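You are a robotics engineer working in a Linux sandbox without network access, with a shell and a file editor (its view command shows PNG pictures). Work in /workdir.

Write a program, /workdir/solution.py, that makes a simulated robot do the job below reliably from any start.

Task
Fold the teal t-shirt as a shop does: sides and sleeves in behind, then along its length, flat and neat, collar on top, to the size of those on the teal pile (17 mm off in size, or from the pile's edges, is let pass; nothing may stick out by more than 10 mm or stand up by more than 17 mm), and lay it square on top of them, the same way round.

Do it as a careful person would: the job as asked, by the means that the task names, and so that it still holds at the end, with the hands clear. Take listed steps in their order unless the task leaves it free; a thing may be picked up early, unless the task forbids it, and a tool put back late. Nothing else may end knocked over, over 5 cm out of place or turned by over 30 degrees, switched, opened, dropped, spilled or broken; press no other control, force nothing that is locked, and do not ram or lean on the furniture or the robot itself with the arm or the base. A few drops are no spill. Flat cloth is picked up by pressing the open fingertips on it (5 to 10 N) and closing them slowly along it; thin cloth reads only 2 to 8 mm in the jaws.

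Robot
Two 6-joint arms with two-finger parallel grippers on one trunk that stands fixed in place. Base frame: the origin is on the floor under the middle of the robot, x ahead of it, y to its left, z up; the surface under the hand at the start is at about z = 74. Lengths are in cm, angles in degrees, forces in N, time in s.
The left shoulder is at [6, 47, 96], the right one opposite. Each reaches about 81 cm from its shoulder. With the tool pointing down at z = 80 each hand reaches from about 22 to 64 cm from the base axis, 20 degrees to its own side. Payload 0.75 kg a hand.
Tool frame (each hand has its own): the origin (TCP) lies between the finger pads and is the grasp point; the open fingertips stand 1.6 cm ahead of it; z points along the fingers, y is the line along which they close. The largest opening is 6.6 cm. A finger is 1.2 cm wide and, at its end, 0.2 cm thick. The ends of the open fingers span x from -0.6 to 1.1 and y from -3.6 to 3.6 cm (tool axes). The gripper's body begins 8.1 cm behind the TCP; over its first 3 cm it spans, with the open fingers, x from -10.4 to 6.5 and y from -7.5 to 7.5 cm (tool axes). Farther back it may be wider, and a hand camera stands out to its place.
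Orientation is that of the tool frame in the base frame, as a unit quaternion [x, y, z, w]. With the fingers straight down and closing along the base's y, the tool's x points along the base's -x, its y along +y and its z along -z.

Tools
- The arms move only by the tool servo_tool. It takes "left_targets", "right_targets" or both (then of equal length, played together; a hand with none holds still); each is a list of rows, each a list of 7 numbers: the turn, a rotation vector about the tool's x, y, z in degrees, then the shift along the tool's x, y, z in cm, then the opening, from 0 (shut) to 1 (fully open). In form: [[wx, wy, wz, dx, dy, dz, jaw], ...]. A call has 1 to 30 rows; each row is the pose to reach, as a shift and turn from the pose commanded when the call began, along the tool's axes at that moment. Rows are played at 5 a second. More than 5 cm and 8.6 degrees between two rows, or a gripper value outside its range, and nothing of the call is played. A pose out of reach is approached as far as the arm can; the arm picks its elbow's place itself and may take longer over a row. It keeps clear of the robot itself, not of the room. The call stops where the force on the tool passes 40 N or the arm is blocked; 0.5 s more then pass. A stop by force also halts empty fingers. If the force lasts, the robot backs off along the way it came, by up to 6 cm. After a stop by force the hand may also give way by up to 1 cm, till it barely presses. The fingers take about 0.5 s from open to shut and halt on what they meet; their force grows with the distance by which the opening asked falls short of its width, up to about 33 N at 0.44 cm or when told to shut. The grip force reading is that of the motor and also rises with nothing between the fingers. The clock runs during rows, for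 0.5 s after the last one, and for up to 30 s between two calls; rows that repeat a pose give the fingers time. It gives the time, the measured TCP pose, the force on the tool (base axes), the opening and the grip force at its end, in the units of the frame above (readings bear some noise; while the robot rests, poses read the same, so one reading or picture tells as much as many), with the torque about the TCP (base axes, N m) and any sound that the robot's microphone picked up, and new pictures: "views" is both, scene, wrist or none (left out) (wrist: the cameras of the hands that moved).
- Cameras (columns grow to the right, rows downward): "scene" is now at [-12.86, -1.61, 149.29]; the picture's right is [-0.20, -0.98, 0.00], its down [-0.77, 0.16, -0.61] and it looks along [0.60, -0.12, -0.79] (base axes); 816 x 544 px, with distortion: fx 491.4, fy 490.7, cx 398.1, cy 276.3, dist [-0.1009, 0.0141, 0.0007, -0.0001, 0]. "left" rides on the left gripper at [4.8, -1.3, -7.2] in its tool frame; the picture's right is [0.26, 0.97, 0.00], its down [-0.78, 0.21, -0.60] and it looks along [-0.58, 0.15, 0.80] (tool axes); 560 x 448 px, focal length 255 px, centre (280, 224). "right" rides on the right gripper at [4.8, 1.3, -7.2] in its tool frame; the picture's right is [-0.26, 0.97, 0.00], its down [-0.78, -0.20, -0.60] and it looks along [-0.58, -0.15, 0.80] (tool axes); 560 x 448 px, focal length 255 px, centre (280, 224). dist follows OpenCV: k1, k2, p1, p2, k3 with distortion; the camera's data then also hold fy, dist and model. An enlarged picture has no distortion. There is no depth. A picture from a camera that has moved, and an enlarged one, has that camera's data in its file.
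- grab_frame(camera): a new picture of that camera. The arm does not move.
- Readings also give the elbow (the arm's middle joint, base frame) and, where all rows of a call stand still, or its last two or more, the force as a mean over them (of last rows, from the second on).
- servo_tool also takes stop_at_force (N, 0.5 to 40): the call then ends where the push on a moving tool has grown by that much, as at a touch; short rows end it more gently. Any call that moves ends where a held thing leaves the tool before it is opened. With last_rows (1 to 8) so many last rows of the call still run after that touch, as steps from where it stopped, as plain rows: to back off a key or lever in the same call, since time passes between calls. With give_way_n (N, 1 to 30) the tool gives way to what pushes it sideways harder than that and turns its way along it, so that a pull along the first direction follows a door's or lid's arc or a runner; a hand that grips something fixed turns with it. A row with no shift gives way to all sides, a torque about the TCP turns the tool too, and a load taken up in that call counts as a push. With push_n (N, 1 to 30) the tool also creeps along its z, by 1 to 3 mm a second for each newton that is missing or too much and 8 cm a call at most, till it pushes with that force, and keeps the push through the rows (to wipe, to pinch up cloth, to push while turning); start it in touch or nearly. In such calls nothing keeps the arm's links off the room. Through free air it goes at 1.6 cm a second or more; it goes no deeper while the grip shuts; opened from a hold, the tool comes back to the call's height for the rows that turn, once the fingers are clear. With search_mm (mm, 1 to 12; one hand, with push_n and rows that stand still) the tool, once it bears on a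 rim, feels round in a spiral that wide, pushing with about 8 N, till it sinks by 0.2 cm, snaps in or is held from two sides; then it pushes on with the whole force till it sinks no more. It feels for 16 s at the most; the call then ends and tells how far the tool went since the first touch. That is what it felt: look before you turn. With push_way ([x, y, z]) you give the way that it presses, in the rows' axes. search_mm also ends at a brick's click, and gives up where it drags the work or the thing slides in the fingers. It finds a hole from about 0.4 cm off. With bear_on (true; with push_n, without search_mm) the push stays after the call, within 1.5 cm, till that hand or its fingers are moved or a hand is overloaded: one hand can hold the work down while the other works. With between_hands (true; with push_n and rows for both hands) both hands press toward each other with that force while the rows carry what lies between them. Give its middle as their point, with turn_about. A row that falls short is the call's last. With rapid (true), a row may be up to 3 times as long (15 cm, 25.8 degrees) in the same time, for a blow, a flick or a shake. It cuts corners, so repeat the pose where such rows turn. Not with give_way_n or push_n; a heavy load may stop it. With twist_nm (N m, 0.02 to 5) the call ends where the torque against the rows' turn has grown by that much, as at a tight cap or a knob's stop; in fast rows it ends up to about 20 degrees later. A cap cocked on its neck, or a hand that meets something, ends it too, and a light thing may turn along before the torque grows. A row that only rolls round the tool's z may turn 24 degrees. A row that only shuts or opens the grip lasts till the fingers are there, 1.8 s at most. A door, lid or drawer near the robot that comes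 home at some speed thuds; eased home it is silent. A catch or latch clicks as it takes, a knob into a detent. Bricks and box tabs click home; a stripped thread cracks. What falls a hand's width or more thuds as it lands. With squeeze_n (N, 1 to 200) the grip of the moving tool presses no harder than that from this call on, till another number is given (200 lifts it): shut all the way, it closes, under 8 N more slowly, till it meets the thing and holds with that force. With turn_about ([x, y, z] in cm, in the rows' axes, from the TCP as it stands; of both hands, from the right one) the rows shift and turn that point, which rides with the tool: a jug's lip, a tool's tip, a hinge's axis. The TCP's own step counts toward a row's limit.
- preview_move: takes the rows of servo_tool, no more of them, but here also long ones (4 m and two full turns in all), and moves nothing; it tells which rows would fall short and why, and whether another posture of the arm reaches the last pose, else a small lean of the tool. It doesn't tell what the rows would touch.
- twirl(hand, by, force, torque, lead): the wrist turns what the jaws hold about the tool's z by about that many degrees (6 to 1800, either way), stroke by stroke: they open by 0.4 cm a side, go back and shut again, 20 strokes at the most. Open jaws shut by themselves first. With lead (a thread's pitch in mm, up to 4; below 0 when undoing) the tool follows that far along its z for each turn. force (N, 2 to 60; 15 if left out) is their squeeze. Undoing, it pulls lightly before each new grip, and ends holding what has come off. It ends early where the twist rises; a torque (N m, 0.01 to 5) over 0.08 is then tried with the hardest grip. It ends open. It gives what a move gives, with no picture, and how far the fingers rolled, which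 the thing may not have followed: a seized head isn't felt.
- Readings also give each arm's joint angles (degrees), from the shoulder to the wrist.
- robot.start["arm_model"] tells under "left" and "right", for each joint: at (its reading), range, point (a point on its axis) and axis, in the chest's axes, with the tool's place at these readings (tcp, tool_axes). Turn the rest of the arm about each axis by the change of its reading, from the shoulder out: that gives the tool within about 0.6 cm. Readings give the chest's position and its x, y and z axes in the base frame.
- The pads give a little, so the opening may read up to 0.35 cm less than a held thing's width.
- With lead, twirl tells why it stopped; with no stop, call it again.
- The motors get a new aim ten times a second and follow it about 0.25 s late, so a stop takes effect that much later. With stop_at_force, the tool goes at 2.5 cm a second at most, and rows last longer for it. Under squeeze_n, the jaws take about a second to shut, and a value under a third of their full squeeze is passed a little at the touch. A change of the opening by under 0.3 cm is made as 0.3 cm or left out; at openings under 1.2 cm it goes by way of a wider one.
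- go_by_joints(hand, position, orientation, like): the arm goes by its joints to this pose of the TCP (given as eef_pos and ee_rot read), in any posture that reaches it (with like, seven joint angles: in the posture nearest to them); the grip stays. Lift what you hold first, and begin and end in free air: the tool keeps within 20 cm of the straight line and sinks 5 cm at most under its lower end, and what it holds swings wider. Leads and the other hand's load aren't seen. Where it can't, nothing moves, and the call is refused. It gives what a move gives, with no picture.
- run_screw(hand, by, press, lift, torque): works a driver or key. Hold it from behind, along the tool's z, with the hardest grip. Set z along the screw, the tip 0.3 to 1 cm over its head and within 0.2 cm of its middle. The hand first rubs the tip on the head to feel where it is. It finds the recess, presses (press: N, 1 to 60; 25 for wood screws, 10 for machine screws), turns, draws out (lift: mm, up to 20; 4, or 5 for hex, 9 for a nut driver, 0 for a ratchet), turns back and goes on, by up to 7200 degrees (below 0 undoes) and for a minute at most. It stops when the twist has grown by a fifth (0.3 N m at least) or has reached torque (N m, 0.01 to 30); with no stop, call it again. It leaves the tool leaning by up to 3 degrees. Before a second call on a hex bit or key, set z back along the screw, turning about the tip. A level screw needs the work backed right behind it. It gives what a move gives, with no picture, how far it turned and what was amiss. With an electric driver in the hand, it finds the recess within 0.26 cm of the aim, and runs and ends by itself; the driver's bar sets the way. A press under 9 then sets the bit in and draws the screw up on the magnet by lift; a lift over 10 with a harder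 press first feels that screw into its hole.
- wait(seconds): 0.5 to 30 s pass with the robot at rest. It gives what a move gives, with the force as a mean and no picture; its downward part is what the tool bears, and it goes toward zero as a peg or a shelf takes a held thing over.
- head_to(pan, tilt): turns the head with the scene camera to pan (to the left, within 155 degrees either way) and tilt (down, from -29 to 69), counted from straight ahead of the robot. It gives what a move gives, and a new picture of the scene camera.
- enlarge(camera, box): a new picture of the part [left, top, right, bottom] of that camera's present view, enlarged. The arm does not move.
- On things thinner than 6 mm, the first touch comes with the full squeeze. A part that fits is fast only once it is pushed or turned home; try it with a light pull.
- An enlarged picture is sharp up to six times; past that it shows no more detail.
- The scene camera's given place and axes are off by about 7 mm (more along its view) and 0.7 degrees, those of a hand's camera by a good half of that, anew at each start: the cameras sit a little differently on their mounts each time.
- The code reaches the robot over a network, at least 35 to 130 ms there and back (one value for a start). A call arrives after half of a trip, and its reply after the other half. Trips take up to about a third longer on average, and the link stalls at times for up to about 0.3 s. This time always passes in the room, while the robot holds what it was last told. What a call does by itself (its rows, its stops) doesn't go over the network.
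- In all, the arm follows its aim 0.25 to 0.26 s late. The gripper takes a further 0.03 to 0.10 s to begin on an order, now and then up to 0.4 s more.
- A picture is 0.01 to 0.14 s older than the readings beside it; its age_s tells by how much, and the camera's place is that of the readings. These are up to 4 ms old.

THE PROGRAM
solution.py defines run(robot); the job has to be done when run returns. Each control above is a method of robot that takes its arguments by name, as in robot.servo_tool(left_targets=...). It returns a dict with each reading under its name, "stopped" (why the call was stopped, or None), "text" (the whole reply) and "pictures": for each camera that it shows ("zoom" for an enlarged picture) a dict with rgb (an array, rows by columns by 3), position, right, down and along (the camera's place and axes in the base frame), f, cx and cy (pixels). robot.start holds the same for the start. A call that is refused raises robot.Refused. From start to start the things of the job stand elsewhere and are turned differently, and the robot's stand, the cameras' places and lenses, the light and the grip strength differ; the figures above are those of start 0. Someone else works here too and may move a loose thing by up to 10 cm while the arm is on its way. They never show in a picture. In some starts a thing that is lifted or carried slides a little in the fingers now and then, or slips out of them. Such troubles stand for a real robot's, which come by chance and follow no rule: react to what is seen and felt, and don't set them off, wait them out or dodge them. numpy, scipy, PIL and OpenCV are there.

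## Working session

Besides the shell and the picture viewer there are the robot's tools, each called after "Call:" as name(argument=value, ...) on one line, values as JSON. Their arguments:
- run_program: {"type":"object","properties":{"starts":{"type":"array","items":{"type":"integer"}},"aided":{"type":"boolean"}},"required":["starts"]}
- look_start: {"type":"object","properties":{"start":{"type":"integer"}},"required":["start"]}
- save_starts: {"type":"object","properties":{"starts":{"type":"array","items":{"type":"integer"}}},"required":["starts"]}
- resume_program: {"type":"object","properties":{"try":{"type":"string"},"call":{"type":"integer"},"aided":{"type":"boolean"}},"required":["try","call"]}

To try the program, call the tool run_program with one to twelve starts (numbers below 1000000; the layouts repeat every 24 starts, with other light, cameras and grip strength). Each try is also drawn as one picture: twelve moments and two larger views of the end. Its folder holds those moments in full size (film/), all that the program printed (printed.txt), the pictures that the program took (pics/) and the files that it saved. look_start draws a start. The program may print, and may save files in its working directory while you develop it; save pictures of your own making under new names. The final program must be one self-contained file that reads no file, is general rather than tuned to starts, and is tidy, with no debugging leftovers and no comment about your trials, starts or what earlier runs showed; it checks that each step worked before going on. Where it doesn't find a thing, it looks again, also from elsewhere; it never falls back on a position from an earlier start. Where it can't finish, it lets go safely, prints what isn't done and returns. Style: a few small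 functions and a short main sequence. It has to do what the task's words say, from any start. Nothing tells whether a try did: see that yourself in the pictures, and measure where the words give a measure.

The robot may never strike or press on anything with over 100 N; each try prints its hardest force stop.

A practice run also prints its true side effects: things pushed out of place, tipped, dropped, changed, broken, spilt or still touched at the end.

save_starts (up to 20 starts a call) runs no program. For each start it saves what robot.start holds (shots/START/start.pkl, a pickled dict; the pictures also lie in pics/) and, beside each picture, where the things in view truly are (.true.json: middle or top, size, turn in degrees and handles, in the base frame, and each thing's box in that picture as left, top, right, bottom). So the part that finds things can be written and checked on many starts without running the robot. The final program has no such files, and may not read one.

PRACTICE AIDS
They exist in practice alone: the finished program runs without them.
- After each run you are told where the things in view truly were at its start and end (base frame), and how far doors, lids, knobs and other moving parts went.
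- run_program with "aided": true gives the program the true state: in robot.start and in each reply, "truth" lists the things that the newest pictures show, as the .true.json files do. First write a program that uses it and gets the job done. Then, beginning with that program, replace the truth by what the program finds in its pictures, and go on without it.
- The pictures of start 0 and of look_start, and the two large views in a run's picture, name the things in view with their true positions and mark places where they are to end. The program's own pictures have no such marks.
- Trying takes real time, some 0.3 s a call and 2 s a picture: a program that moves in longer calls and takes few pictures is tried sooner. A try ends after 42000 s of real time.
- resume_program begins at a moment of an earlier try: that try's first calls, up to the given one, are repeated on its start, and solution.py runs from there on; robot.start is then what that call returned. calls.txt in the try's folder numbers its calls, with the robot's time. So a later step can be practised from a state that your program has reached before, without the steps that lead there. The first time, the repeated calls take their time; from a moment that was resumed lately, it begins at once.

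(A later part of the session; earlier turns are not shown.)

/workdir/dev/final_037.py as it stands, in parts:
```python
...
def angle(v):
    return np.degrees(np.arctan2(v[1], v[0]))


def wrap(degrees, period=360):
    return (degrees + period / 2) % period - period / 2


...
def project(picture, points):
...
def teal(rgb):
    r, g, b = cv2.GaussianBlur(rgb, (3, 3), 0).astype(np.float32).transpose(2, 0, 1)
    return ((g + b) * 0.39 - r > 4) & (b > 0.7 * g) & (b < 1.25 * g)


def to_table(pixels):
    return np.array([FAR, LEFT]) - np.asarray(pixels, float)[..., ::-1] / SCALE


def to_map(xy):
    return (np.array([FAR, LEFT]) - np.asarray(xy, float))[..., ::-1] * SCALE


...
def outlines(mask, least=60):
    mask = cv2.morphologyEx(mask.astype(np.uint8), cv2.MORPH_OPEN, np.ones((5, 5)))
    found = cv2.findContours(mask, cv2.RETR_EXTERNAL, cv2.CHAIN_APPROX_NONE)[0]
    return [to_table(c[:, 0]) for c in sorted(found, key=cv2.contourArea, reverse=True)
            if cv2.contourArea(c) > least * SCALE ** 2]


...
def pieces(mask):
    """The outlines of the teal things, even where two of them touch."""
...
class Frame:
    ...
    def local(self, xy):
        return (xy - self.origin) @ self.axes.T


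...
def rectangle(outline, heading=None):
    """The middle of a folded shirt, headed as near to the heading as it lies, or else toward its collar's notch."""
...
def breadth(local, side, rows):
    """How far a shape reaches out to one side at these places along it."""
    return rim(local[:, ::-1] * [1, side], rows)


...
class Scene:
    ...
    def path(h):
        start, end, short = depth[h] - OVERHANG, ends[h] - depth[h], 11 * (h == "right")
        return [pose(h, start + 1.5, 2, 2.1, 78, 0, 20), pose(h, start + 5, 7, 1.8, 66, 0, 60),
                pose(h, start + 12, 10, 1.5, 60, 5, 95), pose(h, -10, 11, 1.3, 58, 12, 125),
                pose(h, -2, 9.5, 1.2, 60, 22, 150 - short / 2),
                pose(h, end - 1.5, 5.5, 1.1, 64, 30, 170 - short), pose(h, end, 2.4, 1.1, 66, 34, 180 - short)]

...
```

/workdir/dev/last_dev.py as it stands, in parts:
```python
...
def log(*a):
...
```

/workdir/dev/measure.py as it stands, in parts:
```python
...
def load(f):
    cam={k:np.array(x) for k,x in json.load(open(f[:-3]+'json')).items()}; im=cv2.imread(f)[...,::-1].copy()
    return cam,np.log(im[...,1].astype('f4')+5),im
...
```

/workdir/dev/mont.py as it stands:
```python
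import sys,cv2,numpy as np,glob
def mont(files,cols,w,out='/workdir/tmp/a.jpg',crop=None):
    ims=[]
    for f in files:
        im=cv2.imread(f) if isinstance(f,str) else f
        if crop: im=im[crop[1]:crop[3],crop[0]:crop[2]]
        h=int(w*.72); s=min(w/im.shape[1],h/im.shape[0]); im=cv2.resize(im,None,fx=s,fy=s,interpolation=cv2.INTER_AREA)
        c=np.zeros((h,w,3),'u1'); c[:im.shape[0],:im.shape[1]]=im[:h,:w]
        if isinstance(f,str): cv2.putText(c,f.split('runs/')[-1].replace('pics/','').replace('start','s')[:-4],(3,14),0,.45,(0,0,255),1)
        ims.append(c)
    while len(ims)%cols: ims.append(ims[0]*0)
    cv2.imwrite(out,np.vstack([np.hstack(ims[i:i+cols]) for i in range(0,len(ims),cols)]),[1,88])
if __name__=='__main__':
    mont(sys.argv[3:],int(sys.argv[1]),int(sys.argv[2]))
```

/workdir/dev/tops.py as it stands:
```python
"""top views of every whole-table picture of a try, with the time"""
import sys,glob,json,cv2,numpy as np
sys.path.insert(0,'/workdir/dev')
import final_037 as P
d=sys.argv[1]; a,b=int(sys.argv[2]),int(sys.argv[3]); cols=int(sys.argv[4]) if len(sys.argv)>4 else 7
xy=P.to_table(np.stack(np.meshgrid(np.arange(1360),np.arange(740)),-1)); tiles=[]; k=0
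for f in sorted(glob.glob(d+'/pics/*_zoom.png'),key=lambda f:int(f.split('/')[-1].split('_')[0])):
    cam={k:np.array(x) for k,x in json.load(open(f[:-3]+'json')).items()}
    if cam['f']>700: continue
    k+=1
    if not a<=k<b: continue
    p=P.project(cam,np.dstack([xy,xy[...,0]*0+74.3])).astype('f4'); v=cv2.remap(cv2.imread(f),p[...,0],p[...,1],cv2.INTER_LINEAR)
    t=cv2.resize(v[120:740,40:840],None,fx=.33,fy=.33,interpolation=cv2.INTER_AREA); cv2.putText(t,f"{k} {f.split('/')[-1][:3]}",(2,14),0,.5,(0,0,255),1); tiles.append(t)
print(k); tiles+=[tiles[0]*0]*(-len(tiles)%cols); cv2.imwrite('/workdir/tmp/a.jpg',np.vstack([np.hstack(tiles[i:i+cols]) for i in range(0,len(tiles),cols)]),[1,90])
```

View /workdir/tmp/a.png

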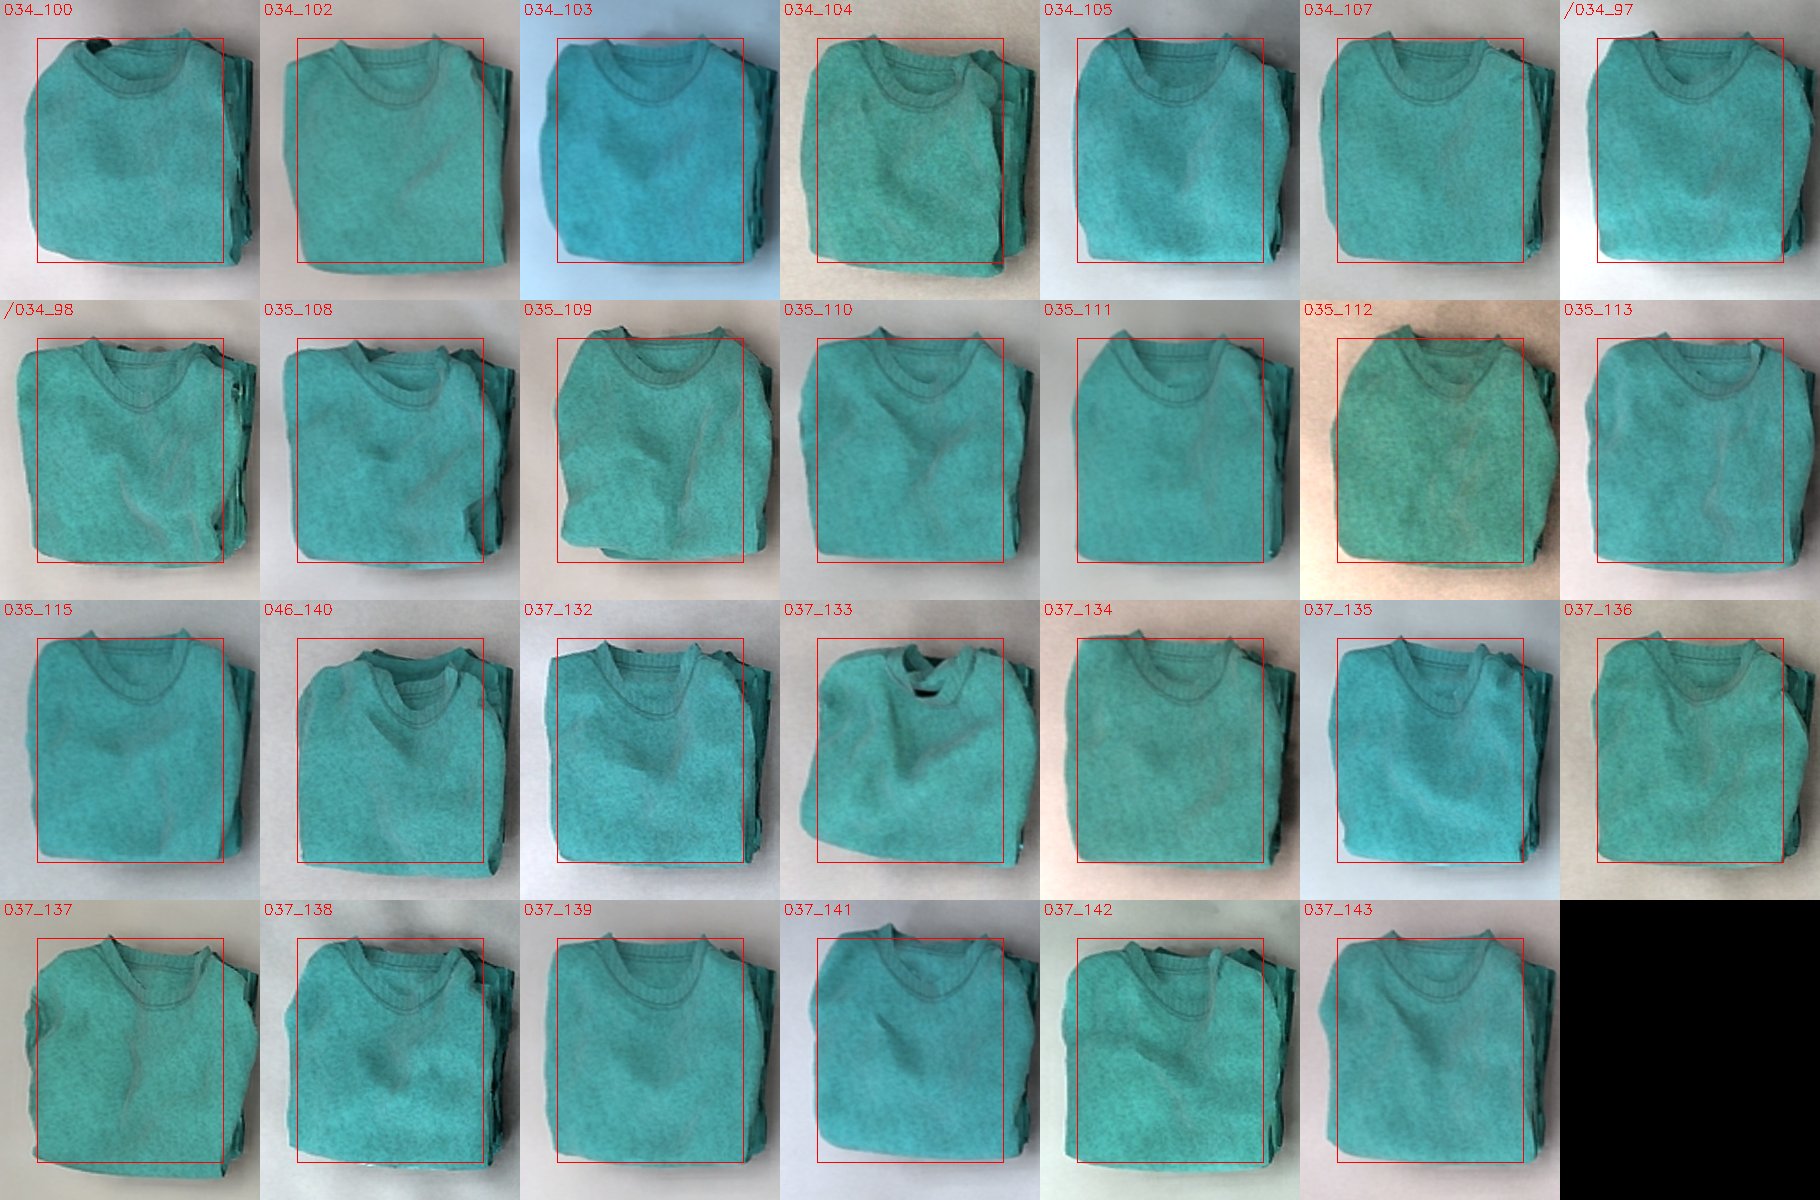

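```bash
cd /workdir; cat > dev/widths.py <<'E'
"""width profiles of the finished packets from the view that looks most nearly along them, with the bare pile for comparison"""
import sys,glob,json,cv2,numpy as np
sys.path.insert(0,'/workdir/dev')
import final_037 as P
from final_037 import Frame,project,teal,norm
np.set_printoptions(suppress=True,precision=1,linewidth=200)
xy=P.to_table(np.stack(np.meshgrid(np.arange(1360),np.arange(740)),-1))
def top(f,z):
    cam={k:np.array(x) for k,x in json.load(open(f[:-3]+'json')).items()}
    if cam['f']>700 or abs(cam['right'][0])>.05: return None
    p=project(cam,np.dstack([xy,xy[...,0]*0+z])).astype('f4'); return cv2.remap(cv2.imread(f),p[...,0],p[...,1],cv2.INTER_LINEAR)[...,::-1].copy(),cam['position']
rows=np.arange(-9,9.1,2); T=[]
def prof(v,o,c,z,name):
    F=P.rectangle(o,P.angle(o.mean(0)-c[:2])); loc=F.local(o); w=P.breadth(loc,1,rows)+P.breadth(loc,-1,rows); skew=P.wrap(F.heading-P.angle(o.mean(0)-c[:2]))
    print(f'{name} skew {skew:4.0f} box {np.ptp(loc[:,0]):.1f} x {np.ptp(loc[:,1]):.1f} widths',w)
    u,w=np.meshgrid(np.arange(-13,13,.1),np.arange(16,-16,-.1)); p=P.to_map(F(np.dstack([u,w]))).astype('f4'); t=cv2.remap(v,p[...,0],p[...,1],cv2.INTER_CUBIC)[...,::-1].copy()
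    cv2.rectangle(t,(130-94,0),(130+94,319),(0,0,255),1); cv2.putText(t,f'{name} {skew:.0f}',(3,14),0,.5,(0,0,255)); T.append(t)
for d in sys.argv[1:]:
    fs=sorted(glob.glob(d+'/pics/*_zoom.png'))
    for f in fs:
        r=top(f,77)
        if r:
            os_=sorted(P.pieces(teal(r[0]))[:2],key=P.squareness); prof(r[0],os_[-1],r[1],77,d[-3:]+' pile'); break
    r=top(fs[-1],80); prof(r[0],P.outlines(teal(r[0]),200)[0],r[1],80,d[-3:]+' end ')
T+=[T[0]*0]*(-len(T)%8); cv2.imwrite('/workdir/tmp/a.png',np.vstack([np.hstack(T[i:i+8]) for i in range(0,len(T),8)]))
E
python3 dev/widths.py runs/037_start{132,133,134,135,136,137,138,139,141,142,143}; python3 - <<'E'
import pickle,glob
f=sorted(glob.glob('/workdir/runs/046_start140/*z_laid.pkl'))[-1]; print(pickle.load(open(f,'rb'))[1])
f=sorted(glob.glob('/workdir/runs/046_start140/*z_held.pkl'))[-1]; print(pickle.load(open(f,'rb'))[4])
E
```

```text
132 pile skew   12 box 18.4 x 22.7 widths [17.3 17.9 18.  18.1 18.3 18.3 18.4 18.2 18.2 17.7]
132 end  skew   -2 box 21.2 x 24.7 widths [17.4 18.3 18.9 19.2 19.5 20.  20.9 21.2 20.7 19.5]
133 pile skew    7 box 18.4 x 23.2 widths [17.6 17.9 18.  18.  18.2 18.3 18.3 18.3 18.2 18. ]
133 end  skew    6 box 21.3 x 25.8 widths [17.8 20.6 21.1 21.1 20.7 20.8 20.8 21.  20.7 20. ]
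134 pile skew   11 box 18.4 x 22.9 widths [17.8 18.  18.1 18.  18.3 18.3 18.3 18.3 18.2 18. ]
134 end  skew    1 box 20.9 x 26.0 widths [19.  19.6 19.9 20.2 20.3 20.5 20.7 20.8 20.3 19.2]
135 pile skew  -15 box 18.2 x 22.8 widths [16.9 17.3 17.4 17.2 17.4 17.7 17.9 18.1 18.2 18. ]
135 end  skew  -13 box 20.7 x 25.3 widths [17.2 17.4 18.8 19.4 19.6 20.  20.4 20.4 19.5 18.6]
136 pile skew   36 box 19.1 x 22.5 widths [18.4 18.7 18.7 18.8 19.  18.8 18.9 18.7 18.8 18.3]
136 end  skew   43 box 21.5 x 24.1 widths [20.2 20.4 20.5 20.6 20.7 21.  21.2 21.2 20.1 18.1]
137 pile skew    8 box 18.7 x 23.8 widths [18.  18.3 18.4 18.4 18.6 18.6 18.7 18.6 18.5 18.3]
137 end  skew   -3 box 21.8 x 26.5 widths [18.8 19.  19.5 19.9 20.  20.3 21.1 21.8 21.2 20.2]
138 pile skew    4 box 18.4 x 23.2 widths [17.7 18.  18.  18.1 18.4 18.3 18.3 18.3 18.2 18.1]
138 end  skew   10 box 20.5 x 25.7 widths [19.5 19.7 19.9 19.8 20.3 20.3 20.2 20.1 19.2 17.9]
139 pile skew   16 box 18.6 x 23.3 widths [18.  18.2 18.3 18.4 18.6 18.5 18.6 18.5 18.5 18.1]
139 end  skew    5 box 21.1 x 25.8 widths [19.6 19.8 20.2 20.3 20.8 21.  21.1 20.8 20.1 19.4]
141 pile skew   11 box 18.8 x 23.9 widths [18.1 18.3 18.4 18.4 18.6 18.7 18.7 18.7 18.6 18.4]
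141 end  skew    6 box 22.0 x 27.1 widths [18.  19.4 19.6 20.2 20.5 21.  21.7 22.  21.2 20.4]
142 pile skew  -43 box 22.8 x 19.9 widths [19.6 21.  22.4 21.8 21.5 21.6 22.  22.4 20.8 19.7]
142 end  skew   40 box 22.5 x 24.3 widths [20.1 20.4 20.7 20.8 21.  21.4 21.7 22.4 21.4 19.7]
143 pile skew   -7 box 18.3 x 23.1 widths [17.3 17.7 17.7 17.7 18.  18.  18.1 18.1 18.2 18.2]
143 end  skew  -12 box 21.1 x 25.2 widths [17.6 19.3 19.8 19.7 19.7 20.  20.5 20.8 20.8 19.7]
{'name': 'teal t-shirt', 'centre': [37.6, -6.8, 79.4], 'corners': [[27.9, 2.9, 79.7], [28.3, -15.8, 79.3], [47.4, -16.4, 78.3], [46.4, 2.0, 79.5]], 'top_z': 81.7, 'own_corners': [[45.2, -16.1, 78.7], [32.2, -16.1, 78.7], [37.7, -2.3, 78.6], [44.0, -6.6, 79.3]], 'lies_open': 0.29, 'neck': [37.8, -16.6, 78.7]}
{'name': 'folded teal t-shirt', 'centre': [41.6, -22.4, 77.1], 'size': [18.9, 22.9, 2.1], 'yaw': -178.0, 'tilt': 0, 'foot_top_z': [76.1, 78.2]}
```

View /workdir/tmp/a.png

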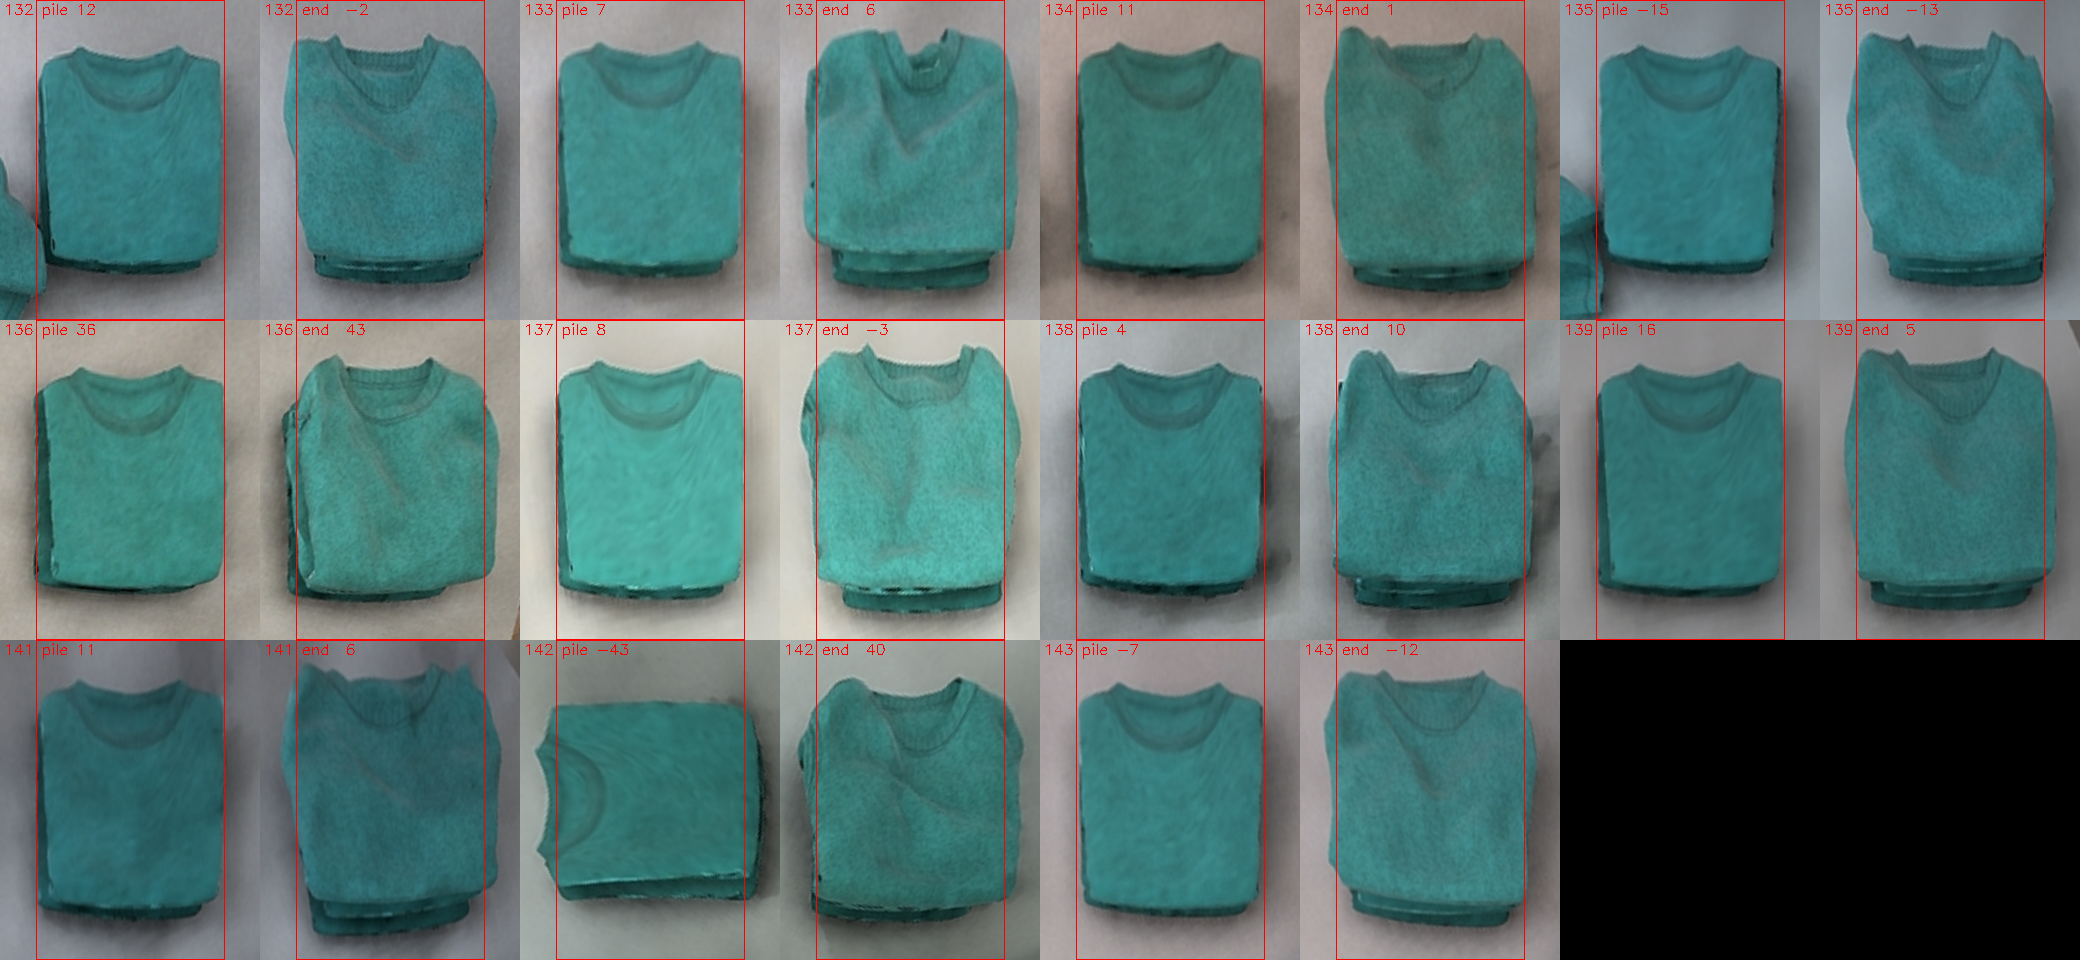

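```bash
cd /workdir
for d in runs/03[145]_start*; do grep -B2 "held at" $d/log.txt | grep -v "^--" | python3 -c "
import sys,re
L=sys.stdin.read().strip().split('\n')
for i in range(0,len(L)-2,3):
    v=[float(x) for x in re.findall(r'-?\d+\.\d*',L[i+2].split('held at')[1])]
    F=re.findall(r'lean(\d+) F\[([^]]*)\]',L[i+1]); o=re.findall(r' o(\S+)',L[i+1])
    print('$d'[5:], 'hem' if v[1]<-20 else 'sho', 'sep %.1f'%(v[0]-v[2]), F, o)
"; done | sort -k2,2 -k4,4n; for d in runs/03[45]_start*; do echo $d $(grep "first fold" $d/log.txt | tail -1 | cut -d']' -f2) $(grep "\] strip" $d/log.txt | tail -1 | cut -d']' -f3); done; grep -rn "bodies\|15.3" dev/*.py | head; ls runs | grep -E "^02[12]"
```

```text
035_start108 hem sep 11.3 [('16', '-1  0 -2'), ('16', '-1 -1 -2')] ['0.49', '0.46']
035_start112 hem sep 11.5 [('16', ' 4 -3 -3')] ['0.20']
035_start115 hem sep 11.7 [('16', ' 2 -2 -3'), ('16', ' 1  0 -2')] ['0.44', '0.29']
034_start107 hem sep 11.8 [('16', '-1  0 -2'), ('16', '-1  0 -2')] ['0.43', '0.37']
034_start100 hem sep 12.2 [('16', ' 1 -1 -3'), ('16', ' 1  2 -2')] ['0.20', '0.31']
035_start111 hem sep 12.3 [('16', ' 0 -1 -3'), ('16', ' 1  2 -2')] ['0.32', '0.44']
034_start105 hem sep 12.4 [('16', ' 0 -1 -2'), ('16', '-1 -1 -2')] ['0.22', '0.45']
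035_start109 hem sep 12.4 [('16', ' 1 -1 -3'), ('16', '-1 -3 -2')] ['0.24', '0.35']
034_start102 hem sep 12.6 [('16', ' 0 -1 -3'), ('16', ' 5 10  2')] ['0.22', '0.25']
034_start103 hem sep 12.6 [('16', '-1  2 -4'), ('16', '-1 -2 -2')] ['0.28', '0.37']
035_start113 hem sep 12.6 [('16', '-1  1 -3'), ('16', ' 0  2 -2')] ['0.19', '0.34']
031_start88 hem sep 12.7 [('16', '-1  0 -3'), ('16', ' 1  1 -3')] ['0.46', '0.40']
031_start90 hem sep 12.7 [('16', ' 2  0 -3'), ('16', '-1 -1 -3')] ['0.27', '0.20']
034_start97 hem sep 12.7 [('16', ' 2 -2 -3'), ('16', ' 0  1 -2')] ['0.42', '0.38']
031_start84 hem sep 12.8 [('16', ' 0  1 -3'), ('16', ' 2  4 -3')] ['0.18', '0.36']
031_start87 hem sep 12.8 [('16', ' 5 -5 -2'), ('16', '2 5 3')] ['0.30', '0.48']
035_start110 hem sep 12.9 [('16', ' 2  0 -3'), ('16', '-1  0 -2')] ['0.41', '0.41']
031_start93 hem sep 13.0 [('16', ' 5 -4 -1'), ('16', ' 4 11  0')] ['0.35', '0.41']
034_start98 hem sep 13.0 [('16', ' 3 -2 -3'), ('16', '-2 -3 -1')] ['0.33', '0.30']
031_start91 hem sep 13.1 [('16', ' 6 -3 -3'), ('16', '2 4 0')] ['0.20', '0.20']
031_start86 hem sep 13.3 [('16', ' 0  0 -2'), ('16', ' 1  2 -2')] ['0.46', '0.43']
034_start104 hem sep 13.4 [('16', ' 0 -1 -3'), ('16', '-2 -4  0')] ['0.19', '0.37']
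031_start85 hem sep 14.1 [('16', ' 6 -4  0'), ('16', '2 5 1')] ['0.48', '0.46']
035_start108 sho sep 11.2 [('1', ' 1  0 -2'), ('40', ' 2  3 -2')] ['0.40', '0.40']
035_start111 sho sep 11.2 [('1', ' 0  0 -3'), ('42', ' 4  9 -2')] ['0.46', '0.46']
034_start100 sho sep 11.4 [('1', '-1  1 -2'), ('40', ' 4 11 -2')] ['0.47', '0.39']
035_start112 sho sep 11.4 [('1', ' 0  1 -2'), ('44', '6 8 0')] ['0.43', '0.33']
034_start104 sho sep 11.5 [('1', ' 0 -1 -2'), ('43', '4 9 1')] ['0.43', '0.16']
035_start115 sho sep 11.7 [('1', ' 2 -2 -2'), ('37', '0 1 0')] ['0.44', '0.42']
034_start107 sho sep 11.9 [('1', ' 1  0 -4'), ('40', ' 5 11 -3')] ['0.34', '0.47']
035_start109 sho sep 11.9 [('1', ' 0  1 -4'), ('38', ' 6 11 -3')] ['0.42', '0.49']
035_start113 sho sep 12.0 [('1', ' 0  0 -3'), ('42', ' 4  9 -3')] ['0.53', '0.38']
034_start105 sho sep 12.1 [('1', '-1  0 -3'), ('40', ' 4 10 -4')] ['0.34', '0.42']
035_start110 sho sep 12.2 [('1', ' 0  1 -3'), ('36', ' 4 11 -2')] ['0.33', '0.44']
034_start103 sho sep 12.3 [('1', ' 1  0 -3'), ('40', ' 5  9 -2')] ['0.44', '0.31']
034_start97 sho sep 12.3 [('1', ' 0  1 -2'), ('40', ' 5 12 -4')] ['0.34', '0.32']
034_start102 sho sep 12.4 [('1', ' 0  0 -3'), ('42', '4 8 2')] ['0.40', '0.45']
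034_start98 sho sep 12.5 [('1', ' 3 -3 -2'), ('40', ' 4  6 -2')] ['0.33', '0.30']
031_start88 sho sep 12.6 [('1', '-2  0 -3'), ('42', ' 4  9 -3')] ['0.40', '0.20']
031_start84 sho sep 12.7 [('1', ' 2 -1 -2'), ('39', ' 5  9 -3')] ['0.45', '0.18']
031_start90 sho sep 12.7 [('1', ' 0  1 -3')] ['0.47']
031_start93 sho sep 12.8 [('1', ' 4 -3 -2'), ('43', ' 6 10  0')] ['0.43', '0.38']
031_start91 sho sep 13.0 [('1', ' 6 -3  1'), ('41', '-2 -4  5')] ['0.38', '0.29', 'ut', 'f']
031_start86 sho sep 13.1 [('1', ' 0  0 -3'), ('38', ' 3 11 -3')] ['0.43', '0.27']
031_start85 sho sep 13.2 [('1', ' 6 -4 -3'), ('44', ' 5 10  1')] ['0.32', '0.37']
031_start87 sho sep 13.5 [('1', ' 4 -2 -3'), ('44', '5 8 3')] ['0.23', '0.23']
runs/034_start100 first fold [ -9.59 -10. [89.79 43.37 18.06 0.32
runs/034_start101
runs/034_start102 first fold [-9.22 -8.94 [90.36 43.16 18.53 0.32
runs/034_start103 first fold [-10.09 -9.93 [90.03 44.43 18.81 0.32
runs/034_start104 first fold [ -9.75 -10.19 [91.14 43.03 18.44 0.99
runs/034_start105 first fold [-10.17 -9.54 [90.41 43.76 18.42 0.53
runs/034_start106
runs/034_start107 first fold [ -9.86 -10.27 [90.2 43.94 18.28 0.3
runs/034_start96
runs/034_start97 first fold [-9.46 -9.98 [90.03 44.12 18.43 0.37
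runs/034_start98 first fold [-7.56 -7.34 [90.64 43.5 18.85 0.32
runs/034_start99
runs/035_start108 first fold [-9.06 -9.73 [90.25 43.51 17.7 0.19
runs/035_start109 first fold [-9.4 -9.36 [88.99 43.56 18.38 0.29
runs/035_start110 first fold [-8.77 -9.53 [89.55 44.36 18.84 0.13
runs/035_start111 first fold [-9.17 -9.85 [90.45 43.69 17.7 0.33
runs/035_start112 first fold [-8.68 -8.87 [90.08 42.72 17.83 0.3
runs/035_start113 first fold [-8.79 -8.6 [89.53 43.38 18.27 0.24
runs/035_start114
runs/035_start115 first fold [ -9.68 -10.5 [89.93 44.33 17.85 0.27
runs/035_start116
runs/035_start117
runs/035_start118
runs/035_start119
021_start54
022_start54
```

```bash
cd /workdir; ls runs/046_start140/film; python3 dev/mont.py 2 900 runs/046_start140/film/07_* runs/046_start140/film/08_* runs/046_start140/film/02_* runs/046_start140/09_draw_hem_onto_pile.png
```

```text
00_280s.png
01_281s.png
02_298s.png
03_317s.png
04_334s.png
05_352s.png
06_393s.png
07_414s.png
08_436s.png
09_460s.png
10_484s.png
11_495s.png
```

View /workdir/tmp/a.jpg

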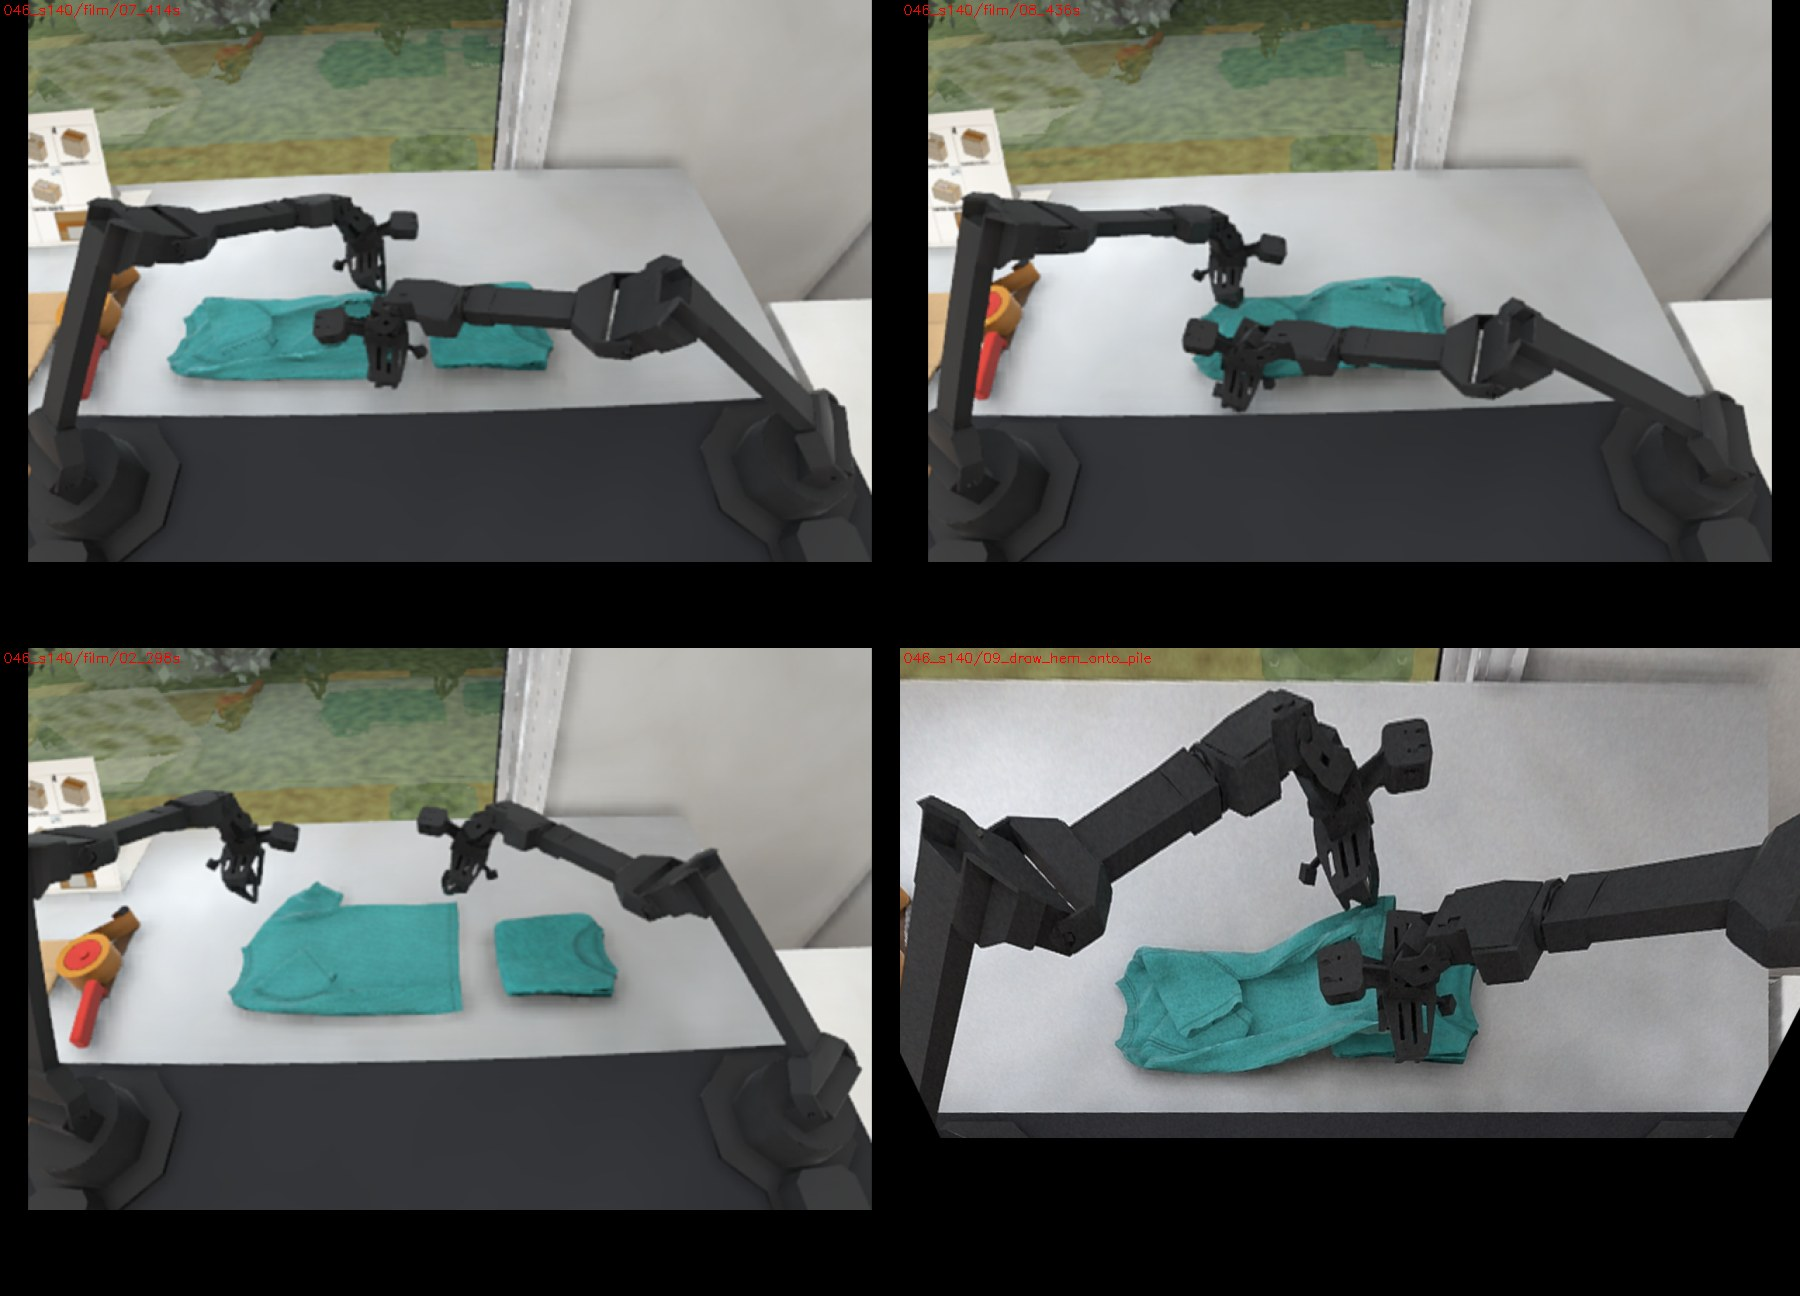

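```bash
cd /workdir; cat > dev/widths2.py <<'E'
"""width profiles from the dev close-ups of finished packets"""
import sys,glob,pickle,re,cv2,numpy as np
sys.path.insert(0,'/workdir/dev')
import final_037 as P
from final_037 import Frame,project,teal,norm
np.set_printoptions(suppress=True,precision=1,linewidth=200)
xy=P.to_table(np.stack(np.meshgrid(np.arange(1360),np.arange(740)),-1)); rows=np.arange(-9,9.1,2)
for d in sys.argv[1:]:
    best=None
    for f in sorted(glob.glob(d+'/*z_laid.pkl'))[1:]:
        cam,t,po,ph,ft=pickle.load(open(f,'rb')); c=np.array(cam['position'])
        if not t: continue
        h=P.angle(np.array(t['neck'][:2])-t['centre'][:2]); skew=P.wrap(h-P.angle(np.array(t['centre'][:2])-c[:2]))
        if best is None or abs(skew)<abs(best[0]): best=skew,f,cam,t,h
    if not best: continue
    skew,f,cam,t,h=best; p=project(cam,np.dstack([xy,xy[...,0]*0+80])).astype('f4'); v=cv2.remap(cv2.imread(f[:-3]+'png'),p[...,0],p[...,1],cv2.INTER_LINEAR)[...,::-1].copy()
    o=P.outlines(teal(v),200)[0]; F=P.rectangle(o,h); loc=F.local(o); L=open(d+'/log.txt').read()
    s=re.findall(r'\] strip \[[^]]*\] \[([^]]*)\] \w+ \[([^]]*)\] \[([^]]*)\]',L)[-1]; w=np.array(s[1].split(),float)+np.array(s[2].split(),float)
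    print(d[-12:],'skew %3.0f'%skew,'strip',s[0].split()[2],'at shoulder %.1f'%w[1],'max %.1f'%np.ptp(loc[:,0]),P.breadth(loc,1,rows)+P.breadth(loc,-1,rows),'top',t['top_z'])
E
python3 dev/widths2.py runs/03[145]_start*
```

```text
/031_start84 skew -76 strip 18.6 at shoulder 17.5 max 22.6 [21.2 21.3 21.  21.1 21.5 22.  22.2 22.3 21.8 18.1] top 81.9
/031_start85 skew -19 strip 19.63 at shoulder 19.7 max 23.3 [22.9 23.  22.7 22.  21.5 20.9 20.2 19.6 19.2 16.3] top 82.7
/031_start86 skew -76 strip 19.48 at shoulder 19.4 max 23.7 [20.7 20.9 21.3 21.7 22.4 23.  23.2 23.5 23.6 21.1] top 82.0
/031_start87 skew -104 strip 19.84 at shoulder 19.5 max 23.4 [21.3 22.2 23.2 23.3 22.8 22.6 22.3 21.8 19.7 18.8] top 82.3
/031_start88 skew   8 strip 18.81 at shoulder 17.7 max 20.6 [19.2 19.5 19.5 19.7 20.1 20.2 20.2 19.9 19.4 17.9] top 81.8
/031_start90 skew   7 strip 19.08 at shoulder 18.3 max 21.7 [19.9 20.6 20.3 20.3 20.6 21.1 21.5 20.9 20.8 17.3] top 81.7
/031_start91 skew   1 strip 18.25 at shoulder 18.6 max 22.5 [19.3 19.7 20.3 20.9 21.4 21.6 21.9 21.8 21.2 18.4] top 81.5
/031_start93 skew   1 strip 18.91 at shoulder 19.9 max 21.4 [19.9 20.1 20.4 20.5 20.7 21.  21.2 21.1 19.8 18.6] top 82.4
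034_start100 skew  -3 strip 18.06 at shoulder 17.1 max 21.4 [19.9 20.  20.4 20.5 20.7 21.1 21.  20.7 19.8 18.6] top 81.7
034_start102 skew  11 strip 18.53 at shoulder 18.1 max 21.7 [19.6 19.6 19.6 20.  20.3 21.1 21.6 21.5 20.6 19.9] top 82.0
034_start103 skew  -6 strip 18.81 at shoulder 18.7 max 21.4 [18.1 19.  19.6 20.2 20.6 20.9 21.4 21.2 20.5 19.7] top 82.1
034_start104 skew   4 strip 18.44 at shoulder 18.1 max 20.2 [19.5 19.5 19.6 19.4 19.7 19.8 20.  19.9 19.4 18.1] top 81.8
034_start105 skew   8 strip 18.42 at shoulder 17.9 max 21.0 [18.6 18.9 19.5 19.7 19.9 20.4 21.  20.7 20.1 19.5] top 81.8
034_start107 skew -10 strip 18.28 at shoulder 18.0 max 21.6 [18.  19.2 19.8 20.3 20.7 21.2 21.1 21.1 20.6 20. ] top 81.8
/034_start97 skew  22 strip 18.43 at shoulder 17.5 max 20.7 [18.1 19.1 19.4 19.9 20.1 20.4 20.7 20.7 20.4 19.7] top 81.7
/034_start98 skew   2 strip 18.85 at shoulder 18.9 max 21.7 [19.2 19.9 20.  20.1 20.8 21.4 21.5 21.6 20.9 20.4] top 82.6
035_start108 skew  -1 strip 17.7 at shoulder 18.1 max 21.3 [18.  18.9 19.  19.2 20.1 20.8 21.1 21.1 20.4 19.5] top 82.2
035_start109 skew -74 strip 18.38 at shoulder 17.8 max 21.7 [20.5 20.1 19.9 20.7 21.2 21.3 21.5 21.3 20.5 17.8] top 81.7
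035_start110 skew  -4 strip 18.84 at shoulder 18.8 max 22.3 [19.5 19.6 20.  20.3 20.6 21.3 21.7 22.3 21.4 20.5] top 81.6
035_start111 skew  -9 strip 17.7 at shoulder 17.1 max 20.4 [19.2 19.6 19.5 19.5 19.6 19.6 20.  20.4 19.2 17.8] top 81.4
035_start112 skew -79 strip 17.83 at shoulder 17.6 max 22.7 [20.3 20.6 21.2 21.8 22.4 22.6 21.4 20.7 20.2 18.9] top 81.5
035_start113 skew -78 strip 18.27 at shoulder 17.5 max 23.0 [20.7 21.3 21.4 21.8 22.1 22.4 22.9 22.5 21.9 21.4] top 81.4
035_start115 skew -11 strip 17.85 at shoulder 17.3 max 20.9 [18.3 18.7 19.6 20.2 20.3 20.6 20.9 20.7 20.2 19.6] top 81.4
```

```bash
cd /workdir; for s in 84 85 86 87 88 90 91 93; do echo $s $(grep -E "z_laid TRUE" runs/031_start$s/log.txt | head -1 | cut -d' ' -f3-| cut -c1-150); done; python3 dev/mont.py 4 480 $(for s in 84 87 88 85; do ls runs/031_start$s/*z_drawn.png | tail -1; done) $(for s in 84 87 88 85; do ls runs/031_start$s/*z_laid.png | head -1; done) $(ls runs/034_start104/*z_drawn.png)  $(ls runs/034_start104/*z_laid.png | head -1) $(ls runs/035_start110/*z_drawn.png) $(ls runs/035_start110/*z_laid.png | head -1); python3 dev/tops.py runs/037_start133 110 175 | tail -3; ls -la tmp/a.*
```

```text
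84 TRUE 83.7 [[9.5, -11.4], [7.9, 8.6], [-7.9, 11.0], [-9.8, -11.1]] [-0.67 11.06] [[-5.1, 5.1], [4.0, 4.1], [-2.6, -0.7], [-4.2, -3.5]]
85 TRUE 83.4 [[9.7, 10.6], [-4.6, 12.8], [-9.4, -9.4], [10.1, -10.9]] [ 0.01 11.42] [[-7.1, 7.6], [3.8, 4.6], [-1.2, 0.4], [-12.2, -1.5]]
86 TRUE 82.1 [[10.7, -10.7], [9.5, 9.3], [-10.1, 9.5], [-9.9, -10.7]] [-0.24 11.46] [[-7.6, 7.9], [3.0, 4.2], [2.9, -4.8], [-4.8, -3.2]]
87 TRUE 82.5 [[9.7, -11.6], [8.2, 6.6], [-8.6, 6.4], [-10.1, -12.2]] [3.09 5.81] [[-8.7, 5.5], [3.2, 4.2], [0.6, -6.7], [-8.1, -6.7]]
88 TRUE 81.8 [[10.5, 5.3], [-6.8, 12.4], [-10.6, -9.5], [9.9, -11.6]] [ 0.52 11.42] [[-5.0, 6.3], [2.6, 4.7], [1.1, -3.9], [-3.8, -3.6]]
90 TRUE 82.4 [[8.5, 9.6], [-6.8, 11.8], [-11.3, -8.9], [8.5, -12.1]] [ 0.35 12.51] [[-5.2, 5.8], [2.5, 2.9], [-0.7, -4.0], [-5.9, -4.4]]
91 TRUE 82.7 [[9.4, -11.5], [6.2, 10.2], [-9.6, 10.3], [-10.1, -11.1]] [-2.68 11.44] [[-6.7, 6.0], [0.6, 4.1], [2.8, -5.3], [-6.1, -1.5]]
93 TRUE 82.6 [[10.0, -10.3], [8.1, 8.3], [-10.0, 7.9], [-9.7, -10.0]] [1.83 9.64] [[-7.8, 8.3], [2.5, 4.1], [-2.8, -0.2], [-6.9, -4.1]]
21
-rw-r--r-- 1 agent agent  259339 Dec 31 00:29 tmp/a.jpg
-rw-r--r-- 1 agent agent 2237141 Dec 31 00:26 tmp/a.pngTraceback (most recent call last):
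  File "/workdir/dev/tops.py", line 14, in <module>
    print(k); tiles+=[tiles[0]*0]*(-len(tiles)%cols); cv2.imwrite('/workdir/tmp/a.jpg',np.vstack([np.hstack(tiles[i:i+cols]) for i in range(0,len(tiles),cols)]),[1,90])
                      ~~~~~^^^
IndexError: list index out of range
```

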